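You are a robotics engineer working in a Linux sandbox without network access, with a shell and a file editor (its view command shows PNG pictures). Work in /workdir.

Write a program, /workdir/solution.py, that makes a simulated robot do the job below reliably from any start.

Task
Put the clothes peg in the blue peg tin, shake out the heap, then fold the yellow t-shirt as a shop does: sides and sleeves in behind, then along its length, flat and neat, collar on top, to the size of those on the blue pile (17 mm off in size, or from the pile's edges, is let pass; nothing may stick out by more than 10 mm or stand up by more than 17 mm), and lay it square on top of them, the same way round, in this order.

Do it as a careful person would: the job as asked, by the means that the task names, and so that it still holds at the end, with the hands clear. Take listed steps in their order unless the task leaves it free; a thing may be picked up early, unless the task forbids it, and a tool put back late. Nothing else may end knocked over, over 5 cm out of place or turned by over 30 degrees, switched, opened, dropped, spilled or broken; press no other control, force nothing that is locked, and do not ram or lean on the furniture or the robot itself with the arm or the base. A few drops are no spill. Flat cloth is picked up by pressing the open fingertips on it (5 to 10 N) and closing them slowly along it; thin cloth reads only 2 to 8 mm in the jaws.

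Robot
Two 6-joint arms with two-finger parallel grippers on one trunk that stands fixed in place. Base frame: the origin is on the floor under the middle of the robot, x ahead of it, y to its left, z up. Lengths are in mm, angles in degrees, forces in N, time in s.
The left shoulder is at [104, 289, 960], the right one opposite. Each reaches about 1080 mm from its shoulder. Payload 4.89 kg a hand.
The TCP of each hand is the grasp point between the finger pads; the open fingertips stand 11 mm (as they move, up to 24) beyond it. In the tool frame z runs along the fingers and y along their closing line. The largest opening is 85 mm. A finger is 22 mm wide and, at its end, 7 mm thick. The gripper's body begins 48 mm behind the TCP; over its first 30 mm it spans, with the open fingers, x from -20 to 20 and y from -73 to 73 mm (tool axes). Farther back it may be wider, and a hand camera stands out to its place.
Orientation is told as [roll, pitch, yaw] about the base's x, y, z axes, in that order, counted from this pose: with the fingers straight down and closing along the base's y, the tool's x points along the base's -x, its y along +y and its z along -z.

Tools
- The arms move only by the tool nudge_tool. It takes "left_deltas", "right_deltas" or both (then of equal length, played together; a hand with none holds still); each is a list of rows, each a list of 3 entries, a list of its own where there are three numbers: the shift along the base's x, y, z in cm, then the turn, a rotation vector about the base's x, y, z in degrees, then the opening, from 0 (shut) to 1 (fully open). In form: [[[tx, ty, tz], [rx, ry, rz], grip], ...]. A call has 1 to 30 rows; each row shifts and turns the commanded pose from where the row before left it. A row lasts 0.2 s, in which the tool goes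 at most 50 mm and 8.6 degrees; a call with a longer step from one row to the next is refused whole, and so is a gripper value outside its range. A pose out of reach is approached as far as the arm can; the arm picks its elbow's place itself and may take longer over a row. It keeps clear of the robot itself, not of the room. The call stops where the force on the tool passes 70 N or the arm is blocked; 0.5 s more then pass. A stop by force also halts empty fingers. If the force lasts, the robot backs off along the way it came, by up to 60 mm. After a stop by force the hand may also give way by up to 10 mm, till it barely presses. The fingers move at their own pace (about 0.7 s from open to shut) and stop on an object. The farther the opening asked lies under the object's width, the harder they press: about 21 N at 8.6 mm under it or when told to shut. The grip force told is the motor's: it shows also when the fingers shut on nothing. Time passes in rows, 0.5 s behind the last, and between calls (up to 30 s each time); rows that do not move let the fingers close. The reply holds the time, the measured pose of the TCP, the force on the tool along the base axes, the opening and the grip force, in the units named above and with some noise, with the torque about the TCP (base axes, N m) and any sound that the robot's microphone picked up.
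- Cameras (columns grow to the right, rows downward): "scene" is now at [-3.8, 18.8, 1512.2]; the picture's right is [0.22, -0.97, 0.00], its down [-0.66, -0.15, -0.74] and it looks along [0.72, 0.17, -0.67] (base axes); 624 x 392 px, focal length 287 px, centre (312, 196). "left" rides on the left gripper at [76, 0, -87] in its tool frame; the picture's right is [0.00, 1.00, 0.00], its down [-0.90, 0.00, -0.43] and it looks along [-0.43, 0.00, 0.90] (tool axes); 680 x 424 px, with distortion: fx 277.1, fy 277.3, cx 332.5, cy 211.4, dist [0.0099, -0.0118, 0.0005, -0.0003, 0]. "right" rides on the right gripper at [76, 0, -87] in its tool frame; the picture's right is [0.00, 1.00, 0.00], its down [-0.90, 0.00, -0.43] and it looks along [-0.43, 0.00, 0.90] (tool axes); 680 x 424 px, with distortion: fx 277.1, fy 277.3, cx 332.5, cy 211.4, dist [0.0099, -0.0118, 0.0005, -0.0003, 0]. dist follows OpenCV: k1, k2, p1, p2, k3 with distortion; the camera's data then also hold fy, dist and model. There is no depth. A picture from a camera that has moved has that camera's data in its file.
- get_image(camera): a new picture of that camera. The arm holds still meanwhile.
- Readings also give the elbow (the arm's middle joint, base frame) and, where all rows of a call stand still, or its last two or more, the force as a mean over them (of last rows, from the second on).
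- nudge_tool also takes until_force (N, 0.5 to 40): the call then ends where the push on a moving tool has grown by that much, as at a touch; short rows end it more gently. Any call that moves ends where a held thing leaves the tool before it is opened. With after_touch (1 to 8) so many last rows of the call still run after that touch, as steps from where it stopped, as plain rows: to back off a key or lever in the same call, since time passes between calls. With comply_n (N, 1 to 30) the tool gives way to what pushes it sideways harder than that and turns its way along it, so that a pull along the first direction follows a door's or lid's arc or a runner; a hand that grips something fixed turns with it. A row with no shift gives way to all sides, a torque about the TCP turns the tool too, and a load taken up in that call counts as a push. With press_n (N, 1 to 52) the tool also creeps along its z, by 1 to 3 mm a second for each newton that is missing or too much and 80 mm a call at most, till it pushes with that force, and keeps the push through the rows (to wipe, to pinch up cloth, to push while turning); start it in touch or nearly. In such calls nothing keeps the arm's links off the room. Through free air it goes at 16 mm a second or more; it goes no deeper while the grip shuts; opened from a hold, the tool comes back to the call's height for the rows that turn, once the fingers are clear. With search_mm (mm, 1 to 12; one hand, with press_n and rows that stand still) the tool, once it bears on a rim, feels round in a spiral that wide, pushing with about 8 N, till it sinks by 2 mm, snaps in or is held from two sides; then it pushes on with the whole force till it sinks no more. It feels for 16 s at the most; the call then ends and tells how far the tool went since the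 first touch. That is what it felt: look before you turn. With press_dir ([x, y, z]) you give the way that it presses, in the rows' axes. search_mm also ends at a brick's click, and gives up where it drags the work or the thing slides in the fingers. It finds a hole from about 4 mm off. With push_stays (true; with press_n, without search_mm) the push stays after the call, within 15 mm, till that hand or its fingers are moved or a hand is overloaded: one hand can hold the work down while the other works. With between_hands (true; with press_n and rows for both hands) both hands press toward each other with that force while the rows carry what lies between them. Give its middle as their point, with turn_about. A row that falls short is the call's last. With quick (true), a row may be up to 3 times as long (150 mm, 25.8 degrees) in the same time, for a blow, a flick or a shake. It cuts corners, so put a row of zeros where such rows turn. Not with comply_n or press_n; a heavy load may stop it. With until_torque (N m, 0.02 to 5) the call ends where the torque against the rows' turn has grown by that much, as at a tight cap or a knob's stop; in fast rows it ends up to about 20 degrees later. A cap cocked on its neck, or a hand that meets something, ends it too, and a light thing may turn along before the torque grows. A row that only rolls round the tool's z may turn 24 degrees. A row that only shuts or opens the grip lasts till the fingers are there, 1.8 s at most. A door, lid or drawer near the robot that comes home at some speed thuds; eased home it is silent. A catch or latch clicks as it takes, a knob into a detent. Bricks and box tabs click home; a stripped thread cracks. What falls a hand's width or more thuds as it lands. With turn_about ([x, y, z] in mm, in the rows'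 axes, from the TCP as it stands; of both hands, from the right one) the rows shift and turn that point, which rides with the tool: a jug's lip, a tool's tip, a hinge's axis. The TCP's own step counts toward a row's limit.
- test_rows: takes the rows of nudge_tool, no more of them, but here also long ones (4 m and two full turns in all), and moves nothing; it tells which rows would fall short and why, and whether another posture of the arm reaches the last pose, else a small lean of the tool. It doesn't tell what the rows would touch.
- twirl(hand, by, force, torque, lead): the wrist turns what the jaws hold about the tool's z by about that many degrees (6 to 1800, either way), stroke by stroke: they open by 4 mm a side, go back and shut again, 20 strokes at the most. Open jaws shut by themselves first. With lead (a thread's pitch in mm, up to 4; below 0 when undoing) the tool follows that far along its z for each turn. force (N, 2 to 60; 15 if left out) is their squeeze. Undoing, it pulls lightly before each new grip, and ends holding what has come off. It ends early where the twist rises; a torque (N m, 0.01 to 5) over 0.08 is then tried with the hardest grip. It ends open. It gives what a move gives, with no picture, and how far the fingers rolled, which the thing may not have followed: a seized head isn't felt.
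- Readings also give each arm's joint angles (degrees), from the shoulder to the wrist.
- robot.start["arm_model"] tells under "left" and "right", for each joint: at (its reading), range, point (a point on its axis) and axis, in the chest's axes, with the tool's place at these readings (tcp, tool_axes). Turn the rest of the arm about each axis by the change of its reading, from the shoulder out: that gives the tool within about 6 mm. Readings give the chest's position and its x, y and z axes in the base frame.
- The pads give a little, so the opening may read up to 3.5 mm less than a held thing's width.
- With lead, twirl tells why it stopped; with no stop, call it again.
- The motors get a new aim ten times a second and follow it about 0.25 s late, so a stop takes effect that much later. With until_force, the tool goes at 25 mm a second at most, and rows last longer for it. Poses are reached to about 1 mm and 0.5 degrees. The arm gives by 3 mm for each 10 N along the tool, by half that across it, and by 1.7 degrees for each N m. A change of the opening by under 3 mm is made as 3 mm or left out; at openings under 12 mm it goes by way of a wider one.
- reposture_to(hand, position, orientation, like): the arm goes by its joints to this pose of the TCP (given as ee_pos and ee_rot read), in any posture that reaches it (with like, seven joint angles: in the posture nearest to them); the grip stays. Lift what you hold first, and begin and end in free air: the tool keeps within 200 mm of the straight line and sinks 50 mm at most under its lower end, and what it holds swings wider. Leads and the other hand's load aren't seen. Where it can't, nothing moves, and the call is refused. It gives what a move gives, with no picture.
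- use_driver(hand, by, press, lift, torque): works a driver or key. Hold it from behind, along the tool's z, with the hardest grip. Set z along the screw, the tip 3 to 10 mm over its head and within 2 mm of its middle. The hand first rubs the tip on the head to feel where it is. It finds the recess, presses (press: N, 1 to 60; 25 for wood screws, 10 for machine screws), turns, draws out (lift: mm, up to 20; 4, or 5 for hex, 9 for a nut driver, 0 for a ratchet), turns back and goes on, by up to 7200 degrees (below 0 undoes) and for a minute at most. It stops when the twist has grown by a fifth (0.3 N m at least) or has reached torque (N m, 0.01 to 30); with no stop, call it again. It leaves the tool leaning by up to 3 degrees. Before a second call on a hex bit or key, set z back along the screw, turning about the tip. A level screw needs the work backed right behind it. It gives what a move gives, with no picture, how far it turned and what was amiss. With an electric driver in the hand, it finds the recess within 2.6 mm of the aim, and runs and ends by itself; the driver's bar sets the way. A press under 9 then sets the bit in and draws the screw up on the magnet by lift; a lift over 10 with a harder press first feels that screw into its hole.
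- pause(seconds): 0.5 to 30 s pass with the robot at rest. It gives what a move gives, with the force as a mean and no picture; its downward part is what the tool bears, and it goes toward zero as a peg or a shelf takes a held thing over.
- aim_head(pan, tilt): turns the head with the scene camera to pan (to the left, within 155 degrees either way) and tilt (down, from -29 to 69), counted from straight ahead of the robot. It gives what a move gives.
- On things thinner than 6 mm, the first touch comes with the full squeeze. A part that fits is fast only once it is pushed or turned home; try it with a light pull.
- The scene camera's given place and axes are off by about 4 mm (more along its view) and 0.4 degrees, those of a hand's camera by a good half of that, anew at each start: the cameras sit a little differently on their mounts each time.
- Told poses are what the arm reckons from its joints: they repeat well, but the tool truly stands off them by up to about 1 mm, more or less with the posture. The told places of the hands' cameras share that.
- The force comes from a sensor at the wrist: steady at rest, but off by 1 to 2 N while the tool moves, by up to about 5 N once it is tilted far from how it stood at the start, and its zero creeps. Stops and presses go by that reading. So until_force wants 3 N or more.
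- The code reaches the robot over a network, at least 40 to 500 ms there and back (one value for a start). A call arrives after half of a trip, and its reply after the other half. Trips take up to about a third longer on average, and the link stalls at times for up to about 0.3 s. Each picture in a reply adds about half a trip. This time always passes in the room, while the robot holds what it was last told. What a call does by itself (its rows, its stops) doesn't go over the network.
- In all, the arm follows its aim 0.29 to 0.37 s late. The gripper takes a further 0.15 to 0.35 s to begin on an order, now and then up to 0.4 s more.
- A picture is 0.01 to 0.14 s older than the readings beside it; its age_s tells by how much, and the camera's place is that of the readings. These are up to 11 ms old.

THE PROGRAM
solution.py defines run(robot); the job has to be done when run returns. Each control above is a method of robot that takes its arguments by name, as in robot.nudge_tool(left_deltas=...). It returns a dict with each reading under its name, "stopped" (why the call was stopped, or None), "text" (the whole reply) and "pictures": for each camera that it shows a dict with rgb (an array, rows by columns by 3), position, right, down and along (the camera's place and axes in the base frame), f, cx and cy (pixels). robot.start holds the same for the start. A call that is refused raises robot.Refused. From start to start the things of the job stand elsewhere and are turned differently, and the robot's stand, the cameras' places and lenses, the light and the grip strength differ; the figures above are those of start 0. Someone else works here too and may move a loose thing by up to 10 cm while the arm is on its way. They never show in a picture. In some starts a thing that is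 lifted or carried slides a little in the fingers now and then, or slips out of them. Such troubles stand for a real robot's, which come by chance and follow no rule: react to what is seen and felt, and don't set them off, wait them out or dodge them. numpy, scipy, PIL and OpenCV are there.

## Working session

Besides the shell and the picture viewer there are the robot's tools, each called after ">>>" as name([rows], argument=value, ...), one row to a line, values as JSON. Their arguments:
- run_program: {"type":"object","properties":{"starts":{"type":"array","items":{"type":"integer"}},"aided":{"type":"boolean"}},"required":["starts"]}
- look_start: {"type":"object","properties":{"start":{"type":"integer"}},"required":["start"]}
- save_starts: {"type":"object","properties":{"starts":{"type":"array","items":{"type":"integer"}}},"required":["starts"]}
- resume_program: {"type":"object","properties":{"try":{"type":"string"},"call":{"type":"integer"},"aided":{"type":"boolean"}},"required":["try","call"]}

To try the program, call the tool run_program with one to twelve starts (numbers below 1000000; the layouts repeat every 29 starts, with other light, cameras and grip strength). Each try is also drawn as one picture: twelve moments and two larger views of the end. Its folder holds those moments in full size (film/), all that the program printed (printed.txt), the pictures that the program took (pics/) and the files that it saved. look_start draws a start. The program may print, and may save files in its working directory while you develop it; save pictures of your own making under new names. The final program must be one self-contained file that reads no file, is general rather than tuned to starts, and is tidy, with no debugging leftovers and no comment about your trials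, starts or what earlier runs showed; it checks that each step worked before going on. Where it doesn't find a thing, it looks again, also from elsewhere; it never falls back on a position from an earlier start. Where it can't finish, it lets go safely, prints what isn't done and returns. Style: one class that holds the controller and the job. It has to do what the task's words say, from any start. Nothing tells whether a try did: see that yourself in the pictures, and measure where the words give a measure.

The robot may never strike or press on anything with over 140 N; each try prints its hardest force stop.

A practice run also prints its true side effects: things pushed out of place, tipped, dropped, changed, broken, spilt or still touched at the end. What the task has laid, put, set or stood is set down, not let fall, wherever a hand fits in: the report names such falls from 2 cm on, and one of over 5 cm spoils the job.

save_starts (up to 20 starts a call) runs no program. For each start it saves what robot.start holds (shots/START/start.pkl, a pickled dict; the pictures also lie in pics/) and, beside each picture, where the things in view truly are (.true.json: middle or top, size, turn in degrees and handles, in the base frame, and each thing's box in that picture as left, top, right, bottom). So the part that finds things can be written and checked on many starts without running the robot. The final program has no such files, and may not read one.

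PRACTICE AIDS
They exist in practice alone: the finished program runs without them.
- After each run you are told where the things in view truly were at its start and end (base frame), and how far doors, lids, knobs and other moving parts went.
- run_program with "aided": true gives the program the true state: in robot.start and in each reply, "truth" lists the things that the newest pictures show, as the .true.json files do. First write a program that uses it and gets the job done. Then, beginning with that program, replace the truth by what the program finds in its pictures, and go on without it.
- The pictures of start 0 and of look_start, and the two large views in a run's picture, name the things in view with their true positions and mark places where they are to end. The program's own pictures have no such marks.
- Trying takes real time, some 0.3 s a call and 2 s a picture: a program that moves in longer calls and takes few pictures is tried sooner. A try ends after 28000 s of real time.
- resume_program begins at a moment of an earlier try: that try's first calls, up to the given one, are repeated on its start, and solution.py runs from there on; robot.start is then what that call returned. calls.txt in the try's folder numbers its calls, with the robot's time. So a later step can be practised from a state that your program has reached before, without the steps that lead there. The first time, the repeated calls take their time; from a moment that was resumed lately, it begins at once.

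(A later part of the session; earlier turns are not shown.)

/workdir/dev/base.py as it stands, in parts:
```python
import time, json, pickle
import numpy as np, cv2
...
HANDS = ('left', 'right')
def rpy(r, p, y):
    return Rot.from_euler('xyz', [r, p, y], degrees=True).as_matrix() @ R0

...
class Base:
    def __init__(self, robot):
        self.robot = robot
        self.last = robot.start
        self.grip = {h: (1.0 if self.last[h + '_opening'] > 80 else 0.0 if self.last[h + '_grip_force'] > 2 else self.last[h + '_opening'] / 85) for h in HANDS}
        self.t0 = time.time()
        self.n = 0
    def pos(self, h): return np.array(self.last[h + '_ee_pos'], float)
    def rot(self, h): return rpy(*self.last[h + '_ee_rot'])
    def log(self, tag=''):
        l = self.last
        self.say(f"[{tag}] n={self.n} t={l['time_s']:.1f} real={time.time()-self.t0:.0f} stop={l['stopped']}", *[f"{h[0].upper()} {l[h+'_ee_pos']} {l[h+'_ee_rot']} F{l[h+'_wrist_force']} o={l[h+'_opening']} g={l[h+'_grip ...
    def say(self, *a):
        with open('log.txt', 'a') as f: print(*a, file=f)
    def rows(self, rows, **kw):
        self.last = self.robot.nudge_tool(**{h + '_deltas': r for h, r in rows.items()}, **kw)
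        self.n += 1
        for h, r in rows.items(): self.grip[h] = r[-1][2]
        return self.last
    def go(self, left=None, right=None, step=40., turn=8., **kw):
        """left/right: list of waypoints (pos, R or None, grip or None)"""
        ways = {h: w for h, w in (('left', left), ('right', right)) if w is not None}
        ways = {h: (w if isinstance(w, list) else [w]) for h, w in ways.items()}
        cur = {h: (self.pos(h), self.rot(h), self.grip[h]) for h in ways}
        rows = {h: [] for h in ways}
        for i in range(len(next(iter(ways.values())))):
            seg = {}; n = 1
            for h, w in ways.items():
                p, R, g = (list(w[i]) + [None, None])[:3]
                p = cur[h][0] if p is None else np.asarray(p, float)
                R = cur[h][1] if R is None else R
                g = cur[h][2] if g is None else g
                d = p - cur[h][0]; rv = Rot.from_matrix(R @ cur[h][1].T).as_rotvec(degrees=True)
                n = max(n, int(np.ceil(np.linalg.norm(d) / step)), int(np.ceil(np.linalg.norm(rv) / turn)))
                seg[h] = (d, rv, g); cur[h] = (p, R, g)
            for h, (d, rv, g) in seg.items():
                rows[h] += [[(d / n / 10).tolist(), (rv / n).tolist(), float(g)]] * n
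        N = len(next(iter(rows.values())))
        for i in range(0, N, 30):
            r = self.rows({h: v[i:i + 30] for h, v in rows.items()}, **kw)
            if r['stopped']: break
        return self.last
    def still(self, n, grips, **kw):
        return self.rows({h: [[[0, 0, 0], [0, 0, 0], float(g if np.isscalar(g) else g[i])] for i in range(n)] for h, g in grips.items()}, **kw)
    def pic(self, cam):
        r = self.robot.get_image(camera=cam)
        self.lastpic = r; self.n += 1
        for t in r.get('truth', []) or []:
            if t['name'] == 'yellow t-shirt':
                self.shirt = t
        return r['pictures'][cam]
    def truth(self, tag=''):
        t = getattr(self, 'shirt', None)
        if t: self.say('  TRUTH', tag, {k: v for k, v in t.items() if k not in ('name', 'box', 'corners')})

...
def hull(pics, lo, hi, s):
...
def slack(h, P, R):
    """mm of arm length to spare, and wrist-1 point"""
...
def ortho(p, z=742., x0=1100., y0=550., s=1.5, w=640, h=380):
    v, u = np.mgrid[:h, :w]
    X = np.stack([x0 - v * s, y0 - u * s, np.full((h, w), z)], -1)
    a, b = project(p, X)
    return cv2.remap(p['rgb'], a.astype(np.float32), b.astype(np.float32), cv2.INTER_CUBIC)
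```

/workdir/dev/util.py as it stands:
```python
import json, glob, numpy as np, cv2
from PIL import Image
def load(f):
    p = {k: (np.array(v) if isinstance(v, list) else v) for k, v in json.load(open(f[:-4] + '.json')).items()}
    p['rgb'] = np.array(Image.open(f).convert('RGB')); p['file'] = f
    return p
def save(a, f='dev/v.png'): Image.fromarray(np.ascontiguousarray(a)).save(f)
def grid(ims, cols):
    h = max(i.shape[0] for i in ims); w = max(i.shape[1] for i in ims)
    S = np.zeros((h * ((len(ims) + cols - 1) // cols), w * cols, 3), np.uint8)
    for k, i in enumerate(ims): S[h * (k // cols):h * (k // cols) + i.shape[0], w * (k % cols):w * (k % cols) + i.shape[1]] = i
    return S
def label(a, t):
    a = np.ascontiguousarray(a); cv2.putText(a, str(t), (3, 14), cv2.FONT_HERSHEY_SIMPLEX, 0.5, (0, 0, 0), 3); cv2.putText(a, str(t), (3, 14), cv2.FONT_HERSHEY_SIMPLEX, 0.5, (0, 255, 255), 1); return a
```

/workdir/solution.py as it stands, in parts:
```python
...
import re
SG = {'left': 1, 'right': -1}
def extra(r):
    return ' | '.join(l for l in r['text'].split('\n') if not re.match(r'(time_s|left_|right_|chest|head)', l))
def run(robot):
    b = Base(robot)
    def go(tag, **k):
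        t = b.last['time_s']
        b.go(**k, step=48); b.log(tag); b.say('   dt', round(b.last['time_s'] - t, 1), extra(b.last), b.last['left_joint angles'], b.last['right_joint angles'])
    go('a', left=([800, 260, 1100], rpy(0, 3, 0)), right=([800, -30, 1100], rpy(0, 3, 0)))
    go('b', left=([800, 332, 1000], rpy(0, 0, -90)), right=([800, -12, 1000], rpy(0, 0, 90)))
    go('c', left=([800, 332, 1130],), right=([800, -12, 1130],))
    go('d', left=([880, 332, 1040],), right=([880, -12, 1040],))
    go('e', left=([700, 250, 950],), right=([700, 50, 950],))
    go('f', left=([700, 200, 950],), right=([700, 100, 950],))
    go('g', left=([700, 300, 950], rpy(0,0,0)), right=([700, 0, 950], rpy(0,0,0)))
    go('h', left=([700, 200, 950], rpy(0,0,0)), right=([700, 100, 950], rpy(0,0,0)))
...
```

```bash
cd /workdir; sed -E 's/F\[[^]]*\] o=[0-9.]* g=[0-9.]*//g; s/joints allow a turn about the tool.s z of//g' runs/007_start0/log.txt | cut -c1-700
```

```text
[a] n=1 t=2.7 real=3 stop=None L [799.7, 259.6, 1099.6] [0.0, 2.9, -0.1]  R [782.9, -30.8, 1098.8] [0.2, 2.7, 0.1] 
   dt 2.7 right hand out of reach, approached as far as the arm can: row 8 (row 8: joint 3 at its end (1 is at the shoulder); short by 17.0 mm and 0.0 degrees) | left : [170.0, -170.0] | right : [150.0, -190.0] [2.0, 39.3, 0.0, 42.3, 78.7, 89.9, 1.9] [18.6, 59.5, 0.0, 4.8, 61.9, 89.0, 18.5]
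[b] n=2 t=6.1 real=8 stop=None L [800.2, 332.4, 999.7] [-0.2, 0.3, -89.8]  R [799.8, -11.5, 1001.4] [-0.3, 0.0, 90.0] 
   dt 3.4 left : [80.0, -260.0] | right : [240.0, -100.0] [-3.5, 35.6, 0.0, 63.7, 99.1, 90.3, -93.3] [19.8, 53.7, 0.0, 31.6, 85.6, 90.1, -70.2]
[c] n=3 t=7.7 real=10 stop=None L [799.6, 331.4, 1130.1] [-0.1, 0.4, -89.7]  R [797.5, -12.7, 1086.0] [-0.5, -0.1, 89.9] 
   dt 1.6 right hand out of reach, approached as far as the arm can: row 3 (row 3: joint 3 at its end (1 is at the shoulder); short by 44.0 mm and 0.0 degrees) | left : [80.0, -260.0] | right : [240.0, -100.0] [-3.4, 35.5, 0.0, 44.7, 80.1, 90.4, -93.2] [19.8, 62.1, 0.0, 2.4, 65.1, 90.0, -70.2]
[d] n=4 t=8.9 real=11 stop=None L [826.7, 331.2, 1100.5] [-0.3, 0.3, -89.7]  R [801.6, -13.9, 1082.6] [-0.7, -0.3, 89.9] 
   dt 1.2 right hand out of reach, approached as far as the arm can: row 1 (row 1: joint 3 at its end (1 is at the shoulder); short by 27.0 mm and 0.0 degrees) | left : [80.0, -260.0] | right : [240.0, -100.0] [-3.3, 40.0, 0.0, 41.5, 81.3, 90.4, -93.0] [19.6, 63.0, 0.0, 1.1, 64.9, 90.0, -70.3]
[e] n=5 t=11.0 real=14 stop=None L [699.4, 251.2, 949.7] [-0.1, 0.4, -89.7]  R [699.7, 50.4, 950.2] [-0.7, -0.2, 89.9] 
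   dt 2.1 left : [80.0, -260.0] | right : [230.0, -110.0] [3.2, 26.0, 0.0, 86.5, 112.4, 90.4, -86.5] [26.7, 43.9, 0.0, 57.1, 101.8, 90.1, -63.3]
[f] n=6 t=12.4 real=16 stop=None L [701.2, 201.8, 950.2] [-0.2, -0.6, -89.7]  R [700.1, 98.5, 949.7] [-0.7, -1.0, 90.1] 
   dt 1.4 left : [90.0, -250.0] | right : [230.0, -110.0] [7.2, 27.9, 0.0, 83.5, 111.3, 89.4, -82.6] [29.5, 48.6, 0.0, 48.9, 98.6, 89.4, -60.6]
[g] n=7 t=15.8 real=21 stop=None L [699.3, 298.0, 950.0] [0.0, 0.7, -0.1]  R [700.4, 1.8, 949.9] [0.3, 0.7, -0.2] 
   dt 3.4 left : [170.0, -170.0] | right : [150.0, -190.0] [-1.1, 24.9, 0.0, 88.0, 112.2, 90.0, -1.2] [23.1, 40.4, 0.0, 63.0, 102.9, 89.5, 23.3]
[h] n=8 t=17.3 real=23 stop=None L [702.8, 215.4, 949.7] [-2.1, 0.2, 0.1]  R [703.9, 84.4, 949.8] [2.0, 0.2, 0.5] 
   dt 1.5 left : [180.0, -160.0] | right : [140.0, -200.0] [5.4, 27.4, 0.0, 84.4, 111.8, 87.9, 5.5] [28.1, 47.7, 0.0, 50.6, 99.0, 88.1, 27.6]
[i] n=9 t=19.1 real=26 stop=None L [698.8, 195.8, 950.7] [-29.9, 0.0, 0.2]  R [698.6, 104.6, 951.5] [30.0, -0.1, -0.6] 
   dt 1.8 left : [170.0, -170.0] | right : [140.0, -200.0] [-2.8, 25.7, 0.0, 91.6, 115.8, 60.1, -3.0] [22.1, 41.0, 0.0, 70.1, 123.8, 62.6, 25.8]
[j] n=10 t=21.1 real=28 stop=None L [698.0, 288.1, 949.8] [1.9, -0.1, -0.3]  R [697.0, 10.7, 948.8] [-2.2, 0.4, -0.2] 
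   dt 2.0 left : [170.0, -170.0] | right : [150.0, -200.0] [0.5, 24.8, 0.0, 88.3, 113.2, 91.9, 0.2] [24.6, 41.5, 0.0, 61.1, 101.3, 91.8, 24.8]
{'stopped': None, 'text': 'left hand would fall short: row 1 (row 1: the arm would meet the other arm; short by 34.0 mm and 0.0 degrees; another posture of the arm reaches the last pose)\nright hand would fall short: row 1 (row 1: the arm would meet the other arm; short by 30.0 mm and 0.0 degrees; another posture of the arm reaches the last pose)', 'left hand would fall short': 'row 1 (row 1: the arm would meet the other arm; short by 34.0 mm and 0.0 degrees; another posture of the arm reaches the last pose)', 'right hand would fall short': 'row 1 (row 1: the arm would meet the other arm; short by 30.0 mm and 0.0 degrees; another posture of the arm reaches the last pose)', 'truth': [{'name':
{'stopped': None, 'text': 'right hand would fall short: row 1 (row 1: joint 3 at its end (1 is at the shoulder); short by 160.0 mm and 0.0 degrees; no clear posture reaches the last pose from here)', 'right hand would fall short': 'row 1 (row 1: joint 3 at its end (1 is at the shoulder); short by 160.0 mm and 0.0 degrees; no clear posture reaches the last pose from here)', 'truth': [{'name': 'clothes peg', 'centre': [817.0, 438.0, 745.0], 'size': [16.0, 72.0, 11.0], 'yaw': -122.0, 'tilt': 0, 'foot_top_z': [740.0, 751.0]}, {'name': 'peg tin', 'top': [920.0, 540.0, 744.0], 'size': [84.0, 114.0], 'yaw': -90.0}, {'name': 'yellow t-shirt', 'centre': [807.0, 36.0, 772.0], 'corners': [[709.0, 80.0,
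```

```bash
cd /workdir; grep -E "TRUTH (pre|diag)|took" runs/006_start11/log.txt | sed -E "s/\.0//g; s/'centre.*top_z/top/; s/F\[[^]]*\]//g; s/real.*None//" | cut -c1-200; grep -h "TRUTH diag" runs/006_start{0,1,3,8}/log.txt | sed -E "s/\.0//g"; python3 - <<'E'
exec(open('dev/util.py').read())
ims=[]
f=[g for g in sorted(glob.glob('runs/006_start11/pics/*.png')) if 'scene' not in g][2:12]
for g in f[1::2]: ims.append(label(np.array(Image.open(g))[60:424,170:530][::-1,::-1],g[-13:]))
f=sorted(glob.glob('runs/006_start11/pics/*scene.png'))[1:]
for g in f[0:10:2]: ims.append(label(cv2.resize(np.array(Image.open(g))[70:252,220:400],None,fx=2,fy=2,interpolation=cv2.INTER_CUBIC),g[-13:]))
for s in [2,4,5,7,12]:
    g=sorted(glob.glob(f'runs/006_start{s}/pics/*scene.png'))[5]
    ims.append(label(cv2.resize(np.array(Image.open(g))[150:332,200:380],None,fx=2,fy=2,interpolation=cv2.INTER_CUBIC),s))
save(grid(ims,5))
E
```

```text
  TRUTH pre {top': 1339, 'own_corners': [[843, -20, 1032], [873, 23, 1034], [842, 63, 1136], [889, 58, 1182]], 'lies_open': 0.11, 'neck': [810, 61, 1284]}
[took] n=10 t=23.3  L [780.2, 80, 1299.8] [1.3, -80, -46.5]  o=4.3 g=37.9 R [822.4, 14.3, 1038.8] [0.8, -80.1, 44.1]  o=6.9 g=7.3
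  TRUTH pre {top': 1425, 'own_corners': [[779, 75, 1371], [834, 96, 1381], [829, 161, 1088], [785, 181, 1138]], 'lies_open': 09, 'neck': [713, 136, 1036]}
[took] n=19 t=36  L [729.6, 123.6, 1045.3] [-0.9, -80, -44.1]  o=2.6 g=38 R [780.3, 80.5, 1389.5] [0.5, -80.1, 44.3]  o=6.9 g=7.5
  TRUTH pre {top': 1421, 'own_corners': [[840, 36, 1030], [772, 52, 1037], [788, 81, 1222], [827, 83, 1214]], 'lies_open': 0.1, 'neck': [771, 90, 1380]}
[took] n=28 t=53.1  L [780.1, 80.9, 1389.3] [1.3, -80, -46.4]  o=2.6 g=37.8 R [804.9, 12.6, 1045.4] [-0.3, -80, 45.4]  o=3.3 g=15.9
  TRUTH pre {top': 1422, 'own_corners': [[819, 76, 1357], [833, 90, 1316], [830, 75, 1017], [837, 87, 1069]], 'lies_open': 09, 'neck': [736, 99, 1015]}
[took] n=37 t=70  L [729.1, 91.3, 1014.6] [-0.3, -79.9, -44.8]  o=3.6 g=11.4 R [779.7, 79.9, 1389.4] [0.4, -79.8, 44.4]  o=3.3 g=16.2
  TRUTH pre {top': 1434, 'own_corners': [[788, 124, 1027], [838, 91, 1076], [823, 10, 1268], [818, 31, 1175]], 'lies_open': 09, 'neck': [788, 73, 1392]}
[took] n=46 t=84  L [780.7, 79.4, 1390.6] [1.4, -80.1, -46.1]  o=3.6 g=11.7 R [792.8, 131, 1051.2] [1.2, -80.2, 43.9]  o=2.6 g=37.7
  TRUTH diag {top': 835, 'own_corners': [[676, -49, 747], [805, 3, 750], [808, -48, 741], [851, -46, 758]], 'lies_open': 0.25, 'neck': [933, -32, 759]}
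  TRUTH diag {'centre': [758, 166, 749], 'top_z': 773, 'own_corners': [[623, 373, 742], [831, 214, 742], [645, -44, 741], [876, 288, 741]], 'lies_open': 0.6, 'neck': [855, 42, 742]}
  TRUTH diag {'centre': [740, 161, 749], 'top_z': 774, 'own_corners': [[818, 216, 756], [630, 354, 742], [862, 271, 741], [633, -50, 741]], 'lies_open': 0.61, 'neck': [866, 37, 742]}
  TRUTH diag {'centre': [740, 159, 749], 'top_z': 781, 'own_corners': [[847, 178, 762], [672, 377, 743], [856, 291, 741], [631, -51, 741]], 'lies_open': 0.57, 'neck': [861, 47, 744]}
  TRUTH diag {'centre': [749, 158, 750], 'top_z': 787, 'own_corners': [[635, 377, 742], [807, 211, 742], [633, -43, 741], [865, 266, 741]], 'lies_open': 0.54, 'neck': [865, 29, 745]}
```

View /workdir/dev/v.png

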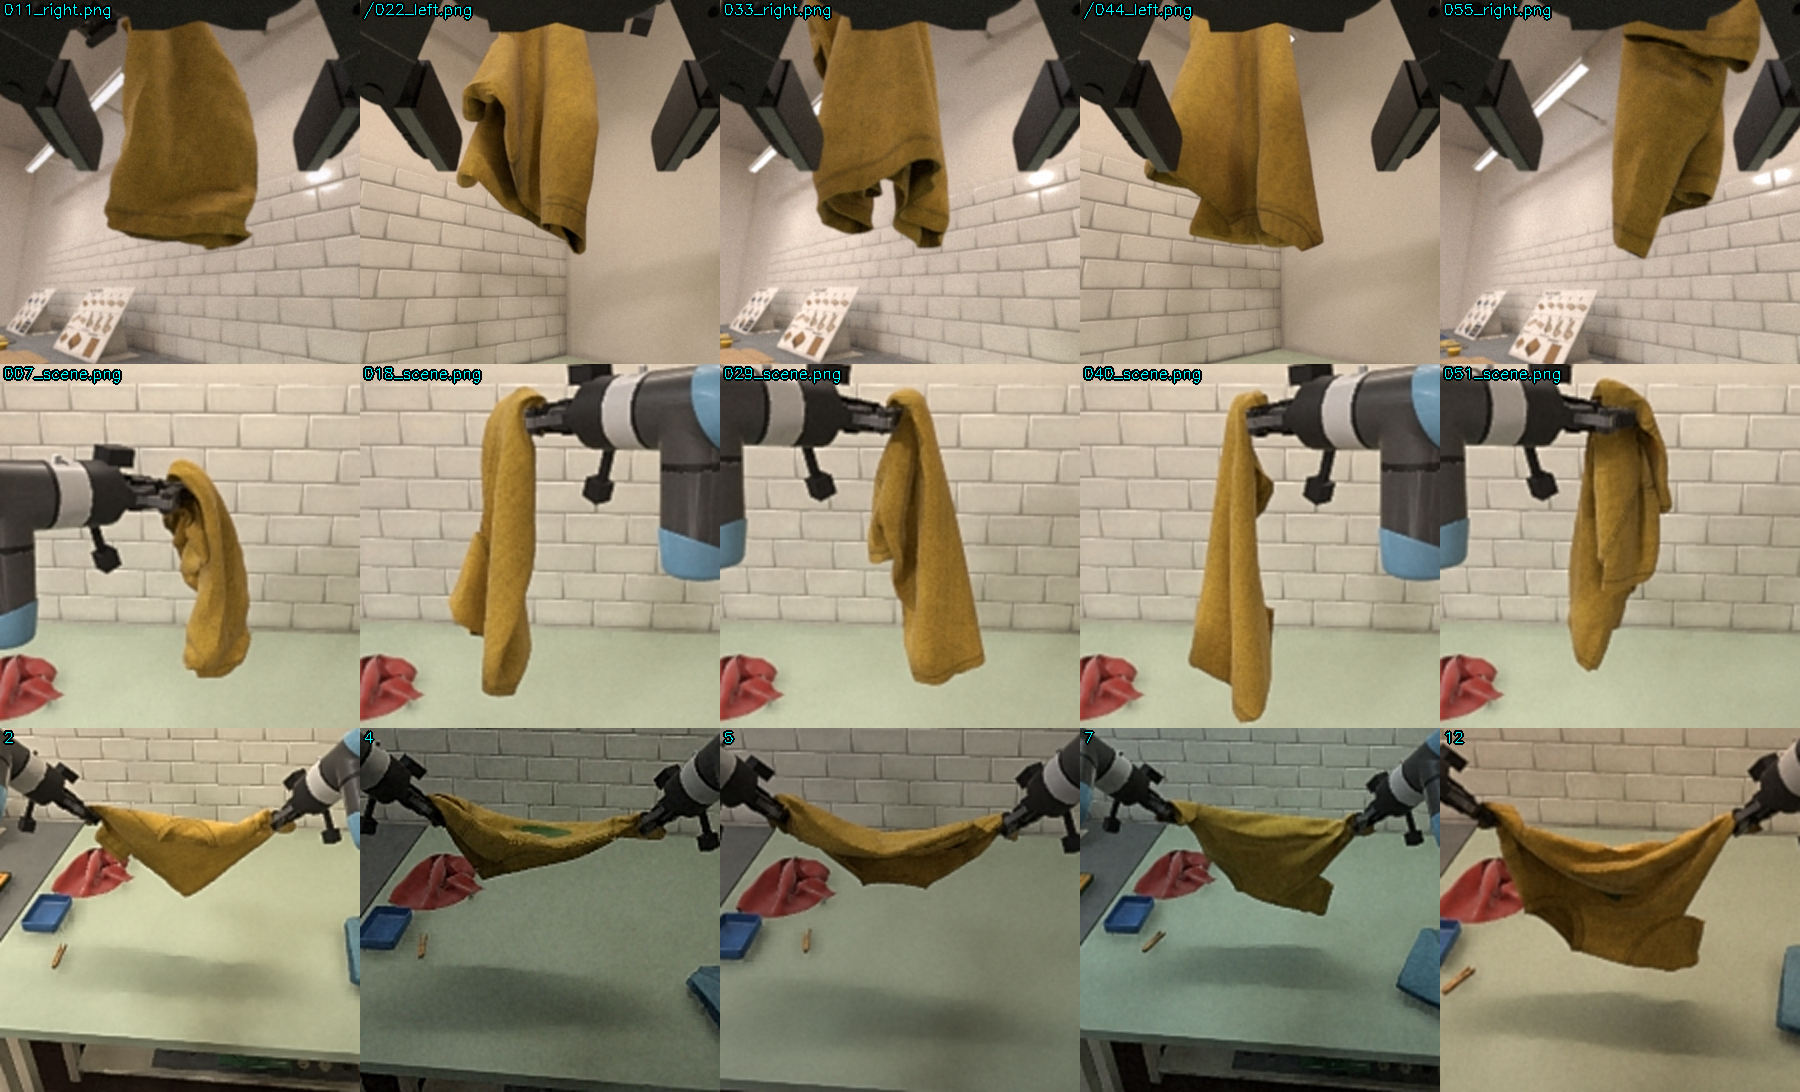

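```bash
cd /workdir
python3 - <<'E'
s=open('/workdir/dev/base.py').read()
s=s.replace("        self.n = 0\n","        self.n = 0\n        self.cmd = {h: (self.mpos(h), self.mrot(h)) for h in HANDS}\n")
s=s.replace("""    def pos(self, h): return np.array(self.last[h + '_ee_pos'], float)
    def rot(self, h): return rpy(*self.last[h + '_ee_rot'])
""","""    def mpos(self, h): return np.array(self.last[h + '_ee_pos'], float)
    def mrot(self, h): return rpy(*self.last[h + '_ee_rot'])
    def pos(self, h): return self.cmd[h][0].copy()
    def rot(self, h): return self.cmd[h][1].copy()
""")
s=s.replace("""        self.n += 1
        for h, r in rows.items(): self.grip[h] = r[-1][2]
""","""        self.n += 1
        note = ' | '.join(l for l in self.last['text'].split('\\n') if not re.match(r'(time_s|left_|right_|chest|head|left joints|right joints)', l))
        if note: self.say('   NOTE', note[:300])
        self.short = bool(self.last['stopped']) or 'out of reach' in note
        for h, r in rows.items():
            self.grip[h] = r[-1][2]
            p, R = self.cmd[h]
            for d, rv, g in r:
                p = p + 10 * np.array(d); R = Rot.from_rotvec(rv, degrees=True).as_matrix() @ R
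            if self.short or np.linalg.norm(p - self.mpos(h)) > 12: p, R = self.mpos(h), self.mrot(h)
            elif 'press_n' in kw: p = self.mpos(h) + R[:, 2] * 0.3 * kw['press_n']
            self.cmd[h] = (p, R)
""")
s=s.replace("if r['stopped']: break","if self.short: break").replace("import time, json","import re, time, json")
s+='''
SG = {'left': 1, 'right': -1}
OTHER = {'left': 'right', 'right': 'left'}
def unit(v): v = np.asarray(v, float); return v / np.linalg.norm(v)
def turn(axis, deg): return Rot.from_rotvec(unit(axis) * deg, degrees=True).as_matrix()
def wrap(a): return (a + 180) % 360 - 180
def tip_pose(P, yaw, tilt, z=740.):
    """TCP pose with the fingertips' lowest edge at P on height z; tilt>0 leans the hand toward its camera"""
    R = rpy(0, -tilt, yaw); t = np.radians(tilt)
    return np.array([P[0], P[1], z]) - 24 * R[:, 2] - 9 * np.sign(tilt) * min(1, abs(tilt) / 6) * R[:, 0], R
def pinch_pose(h, pts, yaw, need=22):
    for t in (0, 8, -8, 15, -15, 22, -22, 28, -28, 34, -34, -40):
        if all(slack(h, *tip_pose(P, yaw, t, P[2] if len(P) > 2 else 740.))[0] > need for P in pts): return t
    return None
'''
open('/workdir/dev/base.py','w').write(s)
E
cat > dev/e5.py <<'E'
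HX, HY = 780., 80.
def side(h, pitch=-80, yaw=45): return rpy(0, pitch, -yaw * SG[h])
def wait_pose(h, z=980): return ([HX - 220, HY + 230 * SG[h], z], side(h))
def quick(b, hs, seq):
    b.rows({h: [[[d[0], d[1] * SG[h], d[2]], [0, 0, 0], 0] for d in seq] for h in hs}, quick=True)
def shake(b, hs, n=2, a=9): quick(b, hs, [[0, 0, a], [0, 0, -a]] * n + [[0, 0, 0]])
def swing(b, hs): quick(b, hs, [[7, 0, 0], [-7, 0, 0], [-7, 0, 0], [7, 0, 0], [7, 0, 0], [-7, 0, 0], [-7, 0, 0], [7, 0, 0], [0, 0, 0], [0, 0, 0]])
def snap(b, hs): quick(b, hs, [[0, -5, 10], [0, 0, 0], [0, 5, -14], [0, -5, 14], [0, 0, 0], [0, 5, -14], [0, 0, 4], [0, 0, 0], [0, 0, 0]])
def lowest(b, pics, top):
    V = hull(pics, (HX - 140, HY - 140, 800), (HX + 170, HY + 140, top), 6.)
    z0 = np.sort(V[:, 2])[2]
    low = V[V[:, 2] < z0 + 8]
    c = low[np.argmin(np.linalg.norm(low - np.median(low, 0), axis=1))]
    near = V[(V[:, 2] < z0 + 20) & (np.linalg.norm(V[:, :2] - c[:2], axis=1) < 25)]
    return np.array([*near[:, :2].mean(0), z0], float)
def take_lowest(b, h):
    o = OTHER[h]
    R = side(h); z = R[:, 2]
    s = b.pic('scene'); p1 = b.pic(h); b.truth('hang')
    tip = lowest(b, [s, p1], b.pos(o)[2]); b.say('tip1', tip)
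    tip[2] = max(tip[2], 915)
    b.go(**{h: (tip + [0, 0, 10] - 110 * z, R, 1.0)}, step=48); b.log('pre')
    s = b.pic('scene'); p2 = b.pic(h); b.truth('pre')
    tip = lowest(b, [s, p2], b.pos(o)[2]); b.say('tip2', tip)
    if tip[2] < 900: raise RuntimeError('dropped')
    t = tip + [0, 0, 14] + 0 * z
    b.go(**{h: [(t - 70 * z, None, .6), (t,), (None, None, 0.0)]}, step=35); b.log('took')
    return b.last[h + '_opening'] > 0.8
def look(b, tag):
    b.go(left=[(b.pos('left') + [0, 0, 60], None, b.grip['left']), ([790, 300, 1080], rpy(0, -2, 0), 1.)], right=[(b.pos('right') + [0, 0, 60], None, b.grip['right']), ([760, -60, 1080], rpy(0, -6, 0), 1.)], step=48)
    ps = [b.pic(h) for h in HANDS]; b.truth(tag)
    cv2.imwrite(f'top_{b.n:03d}_{tag}.png', np.hstack([ortho(p) for p in ps])[..., ::-1])
    return ps
def pinch(b, P, yaws, mode, op=0.4):
    T = {h: tip_pose(P[h], yaws[h], pinch_pose(h, [P[h], [*P[h], 820]], yaws[h]) or 0) for h in P}
    b.go(**{h: [(T[h][0] + [0, 0, 70], T[h][1], op), (T[h][0] + [0, 0, 12],), (T[h][0] + [0, 0, 5],), (T[h][0],)] for h in P}, step=48); b.log('down')
    if mode: b.still(2, {h: [op, 0.0] for h in P}, press_n=7)
    else: b.still(1, {h: 0. for h in P})
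    b.log(f'pinch{mode}')
def taut(b, extra, tag):
    f0 = {h: np.array(b.last[h + '_wrist_force']) for h in HANDS}
    for k in range(extra // 12):
        b.go(**{h: (b.pos(h) + [0, 6 * SG[h], 0],) for h in HANDS})
        t = np.mean([-(b.last[h + '_wrist_force'][1] - f0[h][1]) * SG[h] for h in HANDS])
        b.say('  taut', tag, round(b.pos('left')[1] - b.pos('right')[1]), round(t, 1), b.last['left_opening'], b.last['right_opening'])
        if t > 1.5: break
def relay(b, pts, w, H, perp, mode, tag):
    mid = np.array(b.shirt['centre'], float)
    pts = pts[np.argsort(-pts[:, 1] + 0.0 * pts[:, 0])]
    P = {h: q[:2] + 26 * unit(mid[:2] - q[:2]) for h, q in zip(HANDS, pts)}
    d = P['left'] - P['right']; ang = np.degrees(np.arctan2(-d[0], d[1]))
    yaws = {h: ang - 90 * SG[h] * perp for h in HANDS}
    if any(pinch_pose(h, [P[h]], yaws[h]) is None for h in HANDS): b.say('unreachable', P); return
    pinch(b, P, yaws, mode)
    Rh = {h: turn([0, 1, 0], -30) @ rpy(0, 0, -90 * SG[h] * perp) for h in HANDS}
    Y = 150
    b.go(**{h: [(b.pos(h) + [0, 0, 70],), ([820, Y + SG[h] * w, 790 + H], Rh[h])] for h in HANDS}, step=48); b.log('lifted')
    b.pic('scene'); taut(b, 36, tag)
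    snap(b, HANDS)
    b.pic('scene'); b.truth('shaken')
    w = (b.pos('left')[1] - b.pos('right')[1]) / 2 - 4
    b.go(**{h: [([890, Y + SG[h] * w, 765 + H],), ([700, Y + SG[h] * w, 800], rpy(0, 0, -90 * SG[h] * perp)), ([640, Y + SG[h] * w, 772],), (None, None, 0.5)] for h in HANDS}, step=35); b.log('laid')
    look(b, tag)
def run(robot):
    b = Base(robot)
    variant = int(abs(b.pos('left')[0]) * 10) % 4
    b.say('variant', variant)
    b.go(left=([810, 50, 920], rpy(0, 0, -30)), right=wait_pose('right'), step=48)
    robot.aim_head(pan=5, tilt=28); b.n += 1
    b.go(left=[([810, 50, 825],), (None, None, 0.0)]); b.log('grab')
    b.go(left=[([800, 50, 1000],), ([HX, HY, 1300], side('left'))], step=48); b.log('lift')
    hold = 'left'
    for k in range(3):
        h = OTHER[hold]
        if not take_lowest(b, h):
            b.go(**{h: (*wait_pose(h), 1.0)}, step=48); continue
        L = np.linalg.norm(b.pos('left') - b.pos('right')); b.say('L', L)
        if L > 385 and k > 0 or k == 2: break
        b.go(**{hold: (None, None, 1.0)})
        b.go(**{hold: [(wait_pose(hold)[0][:2] + [b.pos(hold)[2]],), wait_pose(hold)], h: [(b.pos(h) + [0, 0, 150],), ([HX, HY, 1390], side(h))]}, step=48); b.log('swap')
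        hold = h
        shake(b, [h]); b.log('shake')
    pl, pr = b.pos('left'), b.pos('right')
    w = L / 2; m = (pl[2] + pr[2]) / 2; up = 1 if hold == 'right' else -1
    def arc(a): return np.array([0, w * np.sin(np.radians(a)), -up * w * np.cos(np.radians(a))])
    C = lambda a: np.array([HX + 40 * a / 90, HY + 70 * a / 90, m + (1100 - m) * a / 90])
    b.go(left=[(C(a) + arc(a), side('left', -80 + 35 * a / 90)) for a in (30, 60, 90)], right=[(C(a) - arc(a), side('right', -80 + 35 * a / 90)) for a in (30, 60, 90)], step=48); b.log('spread')
    b.pic('scene'); b.truth('spread')
    taut(b, 60, 'diag'); b.pic('scene')
    b.go(**{h: (b.pos(h) - [0, 10 * SG[h], 0],) for h in HANDS})
    for f in ((swing, snap) if variant % 2 else (snap, swing)):
        f(b, HANDS); b.pic('scene'); b.truth(f.__name__)
    w = (b.pos('left')[1] - b.pos('right')[1]) / 2
    b.go(**{h: [([870, 150 + SG[h] * w, 1000],), ([660, 150 + SG[h] * w, 785],), (None, None, 0.6)] for h in HANDS}, step=35); b.log('laid')
    look(b, 'diag')
    c = np.array(b.shirt['own_corners'], float)
    ends = sorted(np.argsort(c[:, 0])[:2]); far = int(np.argmax(c[:, 0]))
    end = max(ends, key=lambda i: abs(c[i, 1] - c[far, 1]))
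    kind = sorted((far, end)); b.say('pair', kind)
    w, H = (175, 330) if kind == [2, 3] else (110, 370) if kind == [0, 1] else (110, 400)
    relay(b, c[kind], w, H, variant // 2, variant % 2, 'one')
    if b.shirt['lies_open'] < 0.9:
        c = np.array(b.shirt['own_corners'], float)
        kind = [0, 1] if kind != [0, 1] else [2, 3]; b.say('pair', kind)
        w, H = (175, 330) if kind == [2, 3] else (110, 370)
        relay(b, c[kind], w, H, variant // 2, variant % 2, 'two')
E
cat dev/base.py dev/e5.py > solution.py; python3 - <<'E'
import pickle
exec(open('/workdir/solution.py').read())
for s in range(29):
    d=pickle.load(open(f'/workdir/shots/{s}/start.pkl','rb')); print(s,int(abs(d['left_ee_pos'][0])*10)%4,end='; ')
print()
for h in HANDS:
  for perp in (0,1):
    Rh=turn([0, 1, 0], -30) @ rpy(0, 0, -90 * SG[h] * perp)
    print(h,perp,[round(slack(h,P,Rh)[0]) for P in ([820,150+SG[h]*110,1190+100],[820,150+SG[h]*175,1120+100],[890,150+SG[h]*110,1165])])
  print([round(slack(h,P,side(h,-45))[0]) for P in ([890,150+SG[h]*200,1100],[820,150+SG[h]*150,1200])])
print(slack('right',[760,-60,1080],rpy(0,-6,0)),slack('left',[790,300,1080],rpy(0,-2,0)))
E
```

```text
0 2; 1 1; 2 0; 3 0; 4 0; 5 0; 6 0; 7 1; 8 1; 9 3; 10 0; 11 1; 12 2; 13 1; 14 1; 15 0; 16 3; 17 0; 18 1; 19 0; 20 1; 21 3; 22 0; 23 3; 24 2; 25 2; 26 2; 27 3; 28 2; 
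left 0 [74, 129, 91]
left 1 [74, 129, 91]
[153, 169]
right 0 [-29, 41, -15]
right 1 [-29, 41, -15]
[110, 110]
(np.float64(75.41677147151108), array([ 640.065441  ,  -90.73403086, 1310.72737355]), np.float64(0.9994786735421172)) (np.float64(101.62101484712184), array([ 681.63409035,  298.05778672, 1318.36328877]), np.float64(0.9999997699981632))
```

```bash
cd /workdir; sed -i 's/turn(\[0, 1, 0\], -30)/turn([0, 1, 0], -44)/; s/    Y = 150/    Y = 130/' dev/e5.py; cat dev/base.py dev/e5.py > solution.py; python3 - <<'E'
exec(open('/workdir/solution.py').read())
h='right';Rh=turn([0, 1, 0], -44) @ rpy(0, 0, 0)
print([round(slack(h,P,Rh)[0]) for P in ([820,130+SG[h]*110,1190+100],[820,130+SG[h]*175,1120+100],[890,130+SG[h]*110,1165])])
E
```

```text
[33, 102, 43]
```

>>> run_program(starts=[0,1,2,4,6,7,9,12,14,16,21,24], aided=true)

```text
start 0: the program ran to its end; ended at 93 s after 48 calls; force stops 0; side effects: none; picture: runs/008_start0/film.png
truly, at the start (base frame, mm): clothes peg middle [817.0, 438.0, 745.0], turned -122.0 degrees; peg tin top [920.0, 540.0, 744.0], turned -90.0 degrees; yellow t-shirt middle [807.0, 36.0, 772.0], its own corners (two of the hem, then the upper outer ends) [[886.0, 40.0, 741.0], [814.0, 31.0, 741.0], [758.0, 134.0, 741.0], [862.0, -41.0, 741.0]], the middle of its top edge [723.0, 58.0, 745.0], 21% lying open
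truly, at the end (base frame, mm): clothes peg middle [817.0, 438.0, 745.0], turned -122.0 degrees; peg tin top [920.0, 540.0, 744.0], turned -90.0 degrees; yellow t-shirt middle [720.0, 180.0, 747.0], its own corners (two of the hem, then the upper outer ends) [[815.0, 362.0, 747.0], [904.0, 76.0, 742.0], [652.0, -82.0, 749.0], [744.0, 382.0, 750.0]], the middle of its top edge [767.0, 138.0, 757.0], 58% lying open; folded blue t-shirt middle [825.0, -219.0, 771.0], turned -99.0 degrees; folded blue t-shirt middle [835.0, -223.0, 750.0], turned -101.0 degrees; blue peg tin middle [920.0, 540.0, 755.0], turned -90.0 degrees

start 1: the program ran to its end; ended at 117 s after 62 calls; force stops 0; side effects: none; picture: runs/008_start1/film.png
truly, at the start (base frame, mm): clothes peg middle [792.0, 417.0, 745.0], turned -99.0 degrees; peg tin top [920.0, 540.0, 744.0], turned -90.0 degrees; yellow t-shirt middle [813.0, 54.0, 772.0], its own corners (two of the hem, then the upper outer ends) [[734.0, 50.0, 741.0], [806.0, 59.0, 741.0], [862.0, -44.0, 741.0], [758.0, 131.0, 741.0]], the middle of its top edge [897.0, 32.0, 745.0], 20% lying open
truly, at the end (base frame, mm): clothes peg middle [792.0, 417.0, 745.0], turned -99.0 degrees; peg tin top [920.0, 540.0, 744.0], turned -90.0 degrees; yellow t-shirt middle [693.0, 174.0, 750.0], its own corners (two of the hem, then the upper outer ends) [[865.0, 59.0, 742.0], [823.0, 327.0, 742.0], [662.0, 340.0, 748.0], [621.0, -72.0, 753.0]], the middle of its top edge [741.0, 157.0, 751.0], 57% lying open; blue peg tin middle [920.0, 540.0, 755.0], turned -90.0 degrees

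start 2: the program ran to its end; ended at 112 s after 69 calls; force stops 0; side effects: none; picture: runs/008_start2/film.png
truly, at the start (base frame, mm): clothes peg middle [784.0, 458.0, 745.0], turned -87.0 degrees; peg tin top [920.0, 540.0, 744.0], turned -90.0 degrees; yellow t-shirt middle [813.0, 54.0, 772.0], its own corners (two of the hem, then the upper outer ends) [[734.0, 50.0, 741.0], [806.0, 59.0, 741.0], [862.0, -44.0, 741.0], [758.0, 131.0, 741.0]], the middle of its top edge [897.0, 32.0, 745.0], 20% lying open
truly, at the end (base frame, mm): clothes peg middle [784.0, 458.0, 745.0], turned -87.0 degrees; peg tin top [920.0, 540.0, 744.0], turned -90.0 degrees; yellow t-shirt middle [652.0, 205.0, 755.0], its own corners (two of the hem, then the upper outer ends) [[640.0, 249.0, 750.0], [716.0, 333.0, 741.0], [773.0, 255.0, 742.0], [628.0, -37.0, 745.0]], the middle of its top edge [758.0, 135.0, 743.0], 41% lying open; folded blue t-shirt middle [841.0, -298.0, 771.0], turned -94.0 degrees; folded blue t-shirt middle [851.0, -299.0, 750.0], turned -97.0 degrees; blue peg tin middle [920.0, 540.0, 755.0], turned -90.0 degrees

start 4: the program ran to its end; ended at 116 s after 60 calls; force stops 0; side effects: none; picture: runs/008_start4/film.png
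truly, at the start (base frame, mm): clothes peg middle [878.0, 439.0, 745.0], turned -75.0 degrees; peg tin top [920.0, 540.0, 744.0], turned -90.0 degrees; yellow t-shirt middle [813.0, 54.0, 772.0], its own corners (two of the hem, then the upper outer ends) [[734.0, 50.0, 741.0], [806.0, 59.0, 741.0], [862.0, -44.0, 741.0], [758.0, 131.0, 741.0]], the middle of its top edge [897.0, 32.0, 745.0], 20% lying open; folded blue t-shirt middle [768.0, -245.0, 771.0], turned -65.0 degrees; folded blue t-shirt middle [775.0, -239.0, 750.0], turned -67.0 degrees
truly, at the end (base frame, mm): clothes peg middle [878.0, 439.0, 745.0], turned -75.0 degrees; peg tin top [920.0, 540.0, 744.0], turned -90.0 degrees; yellow t-shirt middle [744.0, 116.0, 751.0], its own corners (two of the hem, then the upper outer ends) [[670.0, 31.0, 753.0], [699.0, 252.0, 745.0], [814.0, 246.0, 748.0], [767.0, 3.0, 741.0]], the middle of its top edge [914.0, 98.0, 742.0], 51% lying open; folded blue t-shirt middle [768.0, -245.0, 771.0], turned -65.0 degrees; folded blue t-shirt middle [775.0, -239.0, 750.0], turned -67.0 degrees; blue peg tin middle [920.0, 540.0, 755.0], turned -90.0 degrees

start 6: the program ran to its end; ended at 109 s after 70 calls; force stops 0; side effects: none; picture: runs/008_start6/film.png
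truly, at the start (base frame, mm): clothes peg middle [865.0, 429.0, 745.0], turned -88.0 degrees; peg tin top [920.0, 540.0, 744.0], turned -90.0 degrees; yellow t-shirt middle [810.0, 58.0, 775.0], its own corners (two of the hem, then the upper outer ends) [[817.0, 102.0, 741.0], [837.0, 52.0, 742.0], [820.0, -58.0, 741.0], [752.0, 98.0, 741.0]], the middle of its top edge [809.0, 29.0, 796.0], 18% lying open
truly, at the end (base frame, mm): clothes peg middle [865.0, 429.0, 745.0], turned -88.0 degrees; peg tin top [920.0, 540.0, 744.0], turned -90.0 degrees; yellow t-shirt middle [837.0, -57.0, 767.0], its own corners (two of the hem, then the upper outer ends) [[768.0, -4.0, 742.0], [797.0, -40.0, 787.0], [868.0, 4.0, 741.0], [894.0, -110.0, 741.0]], the middle of its top edge [820.0, -98.0, 742.0], 19% lying open; folded blue t-shirt middle [852.0, -308.0, 771.0], turned -71.0 degrees; folded blue t-shirt middle [861.0, -298.0, 750.0], turned -74.0 degrees; blue peg tin middle [920.0, 540.0, 755.0], turned -90.0 degrees

start 7: the program ran to its end; ended at 108 s after 62 calls; force stops 0; side effects: none; picture: runs/008_start7/film.png
truly, at the start (base frame, mm): clothes peg middle [836.0, 448.0, 745.0], turned -110.0 degrees; peg tin top [920.0, 540.0, 744.0], turned -90.0 degrees; yellow t-shirt middle [810.0, 58.0, 775.0], its own corners (two of the hem, then the upper outer ends) [[817.0, 102.0, 741.0], [837.0, 52.0, 742.0], [820.0, -58.0, 741.0], [752.0, 98.0, 741.0]], the middle of its top edge [809.0, 29.0, 796.0], 18% lying open; folded blue t-shirt middle [789.0, -245.0, 771.0], turned -115.0 degrees; folded blue t-shirt middle [798.0, -240.0, 750.0], turned -117.0 degrees
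truly, at the end (base frame, mm): clothes peg middle [836.0, 448.0, 745.0], turned -110.0 degrees; peg tin top [920.0, 540.0, 744.0], turned -90.0 degrees; yellow t-shirt middle [721.0, 136.0, 750.0], its own corners (two of the hem, then the upper outer ends) [[756.0, -6.0, 765.0], [731.0, 291.0, 743.0], [799.0, 308.0, 741.0], [786.0, -57.0, 745.0]], the middle of its top edge [872.0, 125.0, 746.0], 53% lying open; folded blue t-shirt middle [789.0, -245.0, 771.0], turned -115.0 degrees; folded blue t-shirt middle [798.0, -240.0, 750.0], turned -117.0 degrees; blue peg tin middle [920.0, 540.0, 755.0], turned -90.0 degrees

start 9: the program ran to its end; ended at 117 s after 62 calls; force stops 0; side effects: none; picture: runs/008_start9/film.png
truly, at the start (base frame, mm): clothes peg middle [881.0, 438.0, 745.0], turned -82.0 degrees; peg tin top [920.0, 540.0, 744.0], turned -90.0 degrees; yellow t-shirt middle [807.0, 36.0, 772.0], its own corners (two of the hem, then the upper outer ends) [[886.0, 41.0, 741.0], [814.0, 32.0, 741.0], [758.0, 134.0, 741.0], [862.0, -41.0, 741.0]], the middle of its top edge [723.0, 58.0, 745.0], 21% lying open; blue peg tin middle [920.0, 540.0, 755.0], turned -90.0 degrees; folded blue t-shirt middle [737.0, -239.0, 771.0], turned -88.0 degrees
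truly, at the end (base frame, mm): clothes peg middle [881.0, 438.0, 745.0], turned -82.0 degrees; peg tin top [920.0, 540.0, 744.0], turned -90.0 degrees; yellow t-shirt middle [759.0, 130.0, 752.0], its own corners (two of the hem, then the upper outer ends) [[747.0, 265.0, 768.0], [723.0, -11.0, 760.0], [846.0, -39.0, 756.0], [867.0, 270.0, 757.0]], the middle of its top edge [893.0, 134.0, 742.0], 52% lying open; folded blue t-shirt middle [737.0, -239.0, 771.0], turned -88.0 degrees; folded blue t-shirt middle [747.0, -235.0, 750.0], turned -91.0 degrees; blue peg tin middle [920.0, 540.0, 755.0], turned -90.0 degrees

start 12: the program ran to its end; ended at 84 s after 49 calls; force stops 0; side effects: none; picture: runs/008_start12/film.png
truly, at the start (base frame, mm): clothes peg middle [834.0, 451.0, 745.0], turned -114.0 degrees; peg tin top [920.0, 540.0, 744.0], turned -90.0 degrees; yellow t-shirt middle [810.0, 58.0, 775.0], its own corners (two of the hem, then the upper outer ends) [[817.0, 102.0, 741.0], [837.0, 52.0, 742.0], [820.0, -58.0, 741.0], [752.0, 98.0, 741.0]], the middle of its top edge [809.0, 29.0, 796.0], 18% lying open; folded blue t-shirt middle [844.0, -220.0, 771.0], turned -100.0 degrees; folded blue t-shirt middle [854.0, -223.0, 750.0], turned -103.0 degrees; blue peg tin middle [920.0, 540.0, 755.0], turned -90.0 degrees
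truly, at the end (base frame, mm): clothes peg middle [834.0, 451.0, 745.0], turned -114.0 degrees; peg tin top [920.0, 540.0, 744.0], turned -90.0 degrees; yellow t-shirt middle [723.0, 226.0, 753.0], its own corners (two of the hem, then the upper outer ends) [[643.0, -17.0, 760.0], [669.0, 256.0, 761.0], [880.0, 305.0, 741.0], [749.0, 265.0, 772.0]], the middle of its top edge [762.0, 343.0, 757.0], 38% lying open; folded blue t-shirt middle [844.0, -220.0, 771.0], turned -100.0 degrees; folded blue t-shirt middle [854.0, -223.0, 750.0], turned -103.0 degrees; blue peg tin middle [920.0, 540.0, 755.0], turned -90.0 degrees

start 14: the program ran to its end; ended at 126 s after 71 calls; force stops 0; side effects: none; picture: runs/008_start14/film.png
truly, at the start (base frame, mm): clothes peg middle [842.0, 461.0, 745.0], turned -93.0 degrees; peg tin top [920.0, 540.0, 744.0], turned -90.0 degrees; yellow t-shirt middle [813.0, 54.0, 772.0], its own corners (two of the hem, then the upper outer ends) [[734.0, 50.0, 741.0], [806.0, 59.0, 741.0], [862.0, -44.0, 741.0], [758.0, 131.0, 741.0]], the middle of its top edge [897.0, 32.0, 745.0], 20% lying open; blue peg tin middle [920.0, 540.0, 755.0], turned -90.0 degrees
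truly, at the end (base frame, mm): clothes peg middle [842.0, 461.0, 745.0], turned -93.0 degrees; peg tin top [920.0, 540.0, 744.0], turned -90.0 degrees; yellow t-shirt middle [763.0, 114.0, 750.0], its own corners (two of the hem, then the upper outer ends) [[646.0, 249.0, 745.0], [798.0, 301.0, 742.0], [787.0, 91.0, 741.0], [652.0, -11.0, 750.0]], the middle of its top edge [821.0, -53.0, 742.0], 63% lying open; blue peg tin middle [920.0, 540.0, 755.0], turned -90.0 degrees

start 16: the program ran to its end; ended at 91 s after 49 calls; force stops 0; side effects: none; picture: runs/008_start16/film.png
truly, at the start (base frame, mm): clothes peg middle [845.0, 412.0, 745.0], turned -65.0 degrees; peg tin top [920.0, 540.0, 744.0], turned -90.0 degrees; yellow t-shirt middle [813.0, 54.0, 772.0], its own corners (two of the hem, then the upper outer ends) [[734.0, 50.0, 741.0], [806.0, 59.0, 741.0], [862.0, -44.0, 741.0], [758.0, 131.0, 741.0]], the middle of its top edge [897.0, 32.0, 745.0], 20% lying open; folded blue t-shirt middle [803.0, -256.0, 771.0], turned -100.0 degrees; folded blue t-shirt middle [813.0, -259.0, 750.0], turned -103.0 degrees
truly, at the end (base frame, mm): clothes peg middle [845.0, 412.0, 745.0], turned -65.0 degrees; peg tin top [920.0, 540.0, 744.0], turned -90.0 degrees; yellow t-shirt middle [724.0, 188.0, 749.0], its own corners (two of the hem, then the upper outer ends) [[897.0, 116.0, 742.0], [804.0, 347.0, 742.0], [748.0, 374.0, 741.0], [645.0, -79.0, 754.0]], the middle of its top edge [772.0, 140.0, 761.0], 52% lying open; folded blue t-shirt middle [803.0, -256.0, 771.0], turned -100.0 degrees; folded blue t-shirt middle [813.0, -259.0, 750.0], turned -103.0 degrees; blue peg tin middle [920.0, 540.0, 755.0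], turned -90.0 degrees

start 21: the program ran to its end; ended at 70 s after 46 calls; force stops 0; side effects: none; picture: runs/008_start21/film.png
truly, at the start (base frame, mm): clothes peg middle [823.0, 451.0, 745.0], turned -100.0 degrees; peg tin top [920.0, 540.0, 744.0], turned -90.0 degrees; yellow t-shirt middle [810.0, 32.0, 775.0], its own corners (two of the hem, then the upper outer ends) [[803.0, -12.0, 741.0], [783.0, 38.0, 742.0], [800.0, 148.0, 741.0], [868.0, -8.0, 741.0]], the middle of its top edge [811.0, 62.0, 796.0], 18% lying open; blue peg tin middle [920.0, 540.0, 755.0], turned -90.0 degrees
truly, at the end (base frame, mm): clothes peg middle [823.0, 451.0, 745.0], turned -100.0 degrees; peg tin top [920.0, 540.0, 744.0], turned -90.0 degrees; yellow t-shirt middle [785.0, 309.0, 773.0], its own corners (two of the hem, then the upper outer ends) [[825.0, 269.0, 742.0], [848.0, 346.0, 742.0], [796.0, 370.0, 747.0], [880.0, 348.0, 807.0]], the middle of its top edge [638.0, 342.0, 766.0], 20% lying open; blue peg tin middle [920.0, 540.0, 755.0], turned -90.0 degrees; folded blue t-shirt middle [860.0, -361.0, 771.0], turned -65.0 degrees

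start 24: the program ran to its end; ended at 161 s after 71 calls; force stops 0; side effects: none; picture: runs/008_start24/film.png
truly, at the start (base frame, mm): clothes peg middle [841.0, 417.0, 745.0], turned -86.0 degrees; peg tin top [920.0, 540.0, 744.0], turned -90.0 degrees; yellow t-shirt middle [810.0, 32.0, 775.0], its own corners (two of the hem, then the upper outer ends) [[803.0, -11.0, 741.0], [783.0, 39.0, 742.0], [800.0, 148.0, 741.0], [868.0, -7.0, 741.0]], the middle of its top edge [811.0, 62.0, 796.0], 18% lying open; folded blue t-shirt middle [774.0, -251.0, 771.0], turned -76.0 degrees; folded blue t-shirt middle [784.0, -239.0, 750.0], turned -78.0 degrees
truly, at the end (base frame, mm): clothes peg middle [841.0, 417.0, 745.0], turned -86.0 degrees; peg tin top [920.0, 540.0, 744.0], turned -90.0 degrees; yellow t-shirt middle [816.0, 136.0, 751.0], its own corners (two of the hem, then the upper outer ends) [[658.0, -10.0, 753.0], [661.0, 264.0, 748.0], [908.0, 300.0, 742.0], [942.0, -35.0, 742.0]], the middle of its top edge [857.0, 156.0, 742.0], 57% lying open; folded blue t-shirt middle [774.0, -251.0, 771.0], turned -76.0 degrees; folded blue t-shirt middle [784.0, -239.0, 750.0], turned -78.0 degrees; blue peg tin middle [920.0, 540.0, 755.0], turned -90.0 degrees
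```

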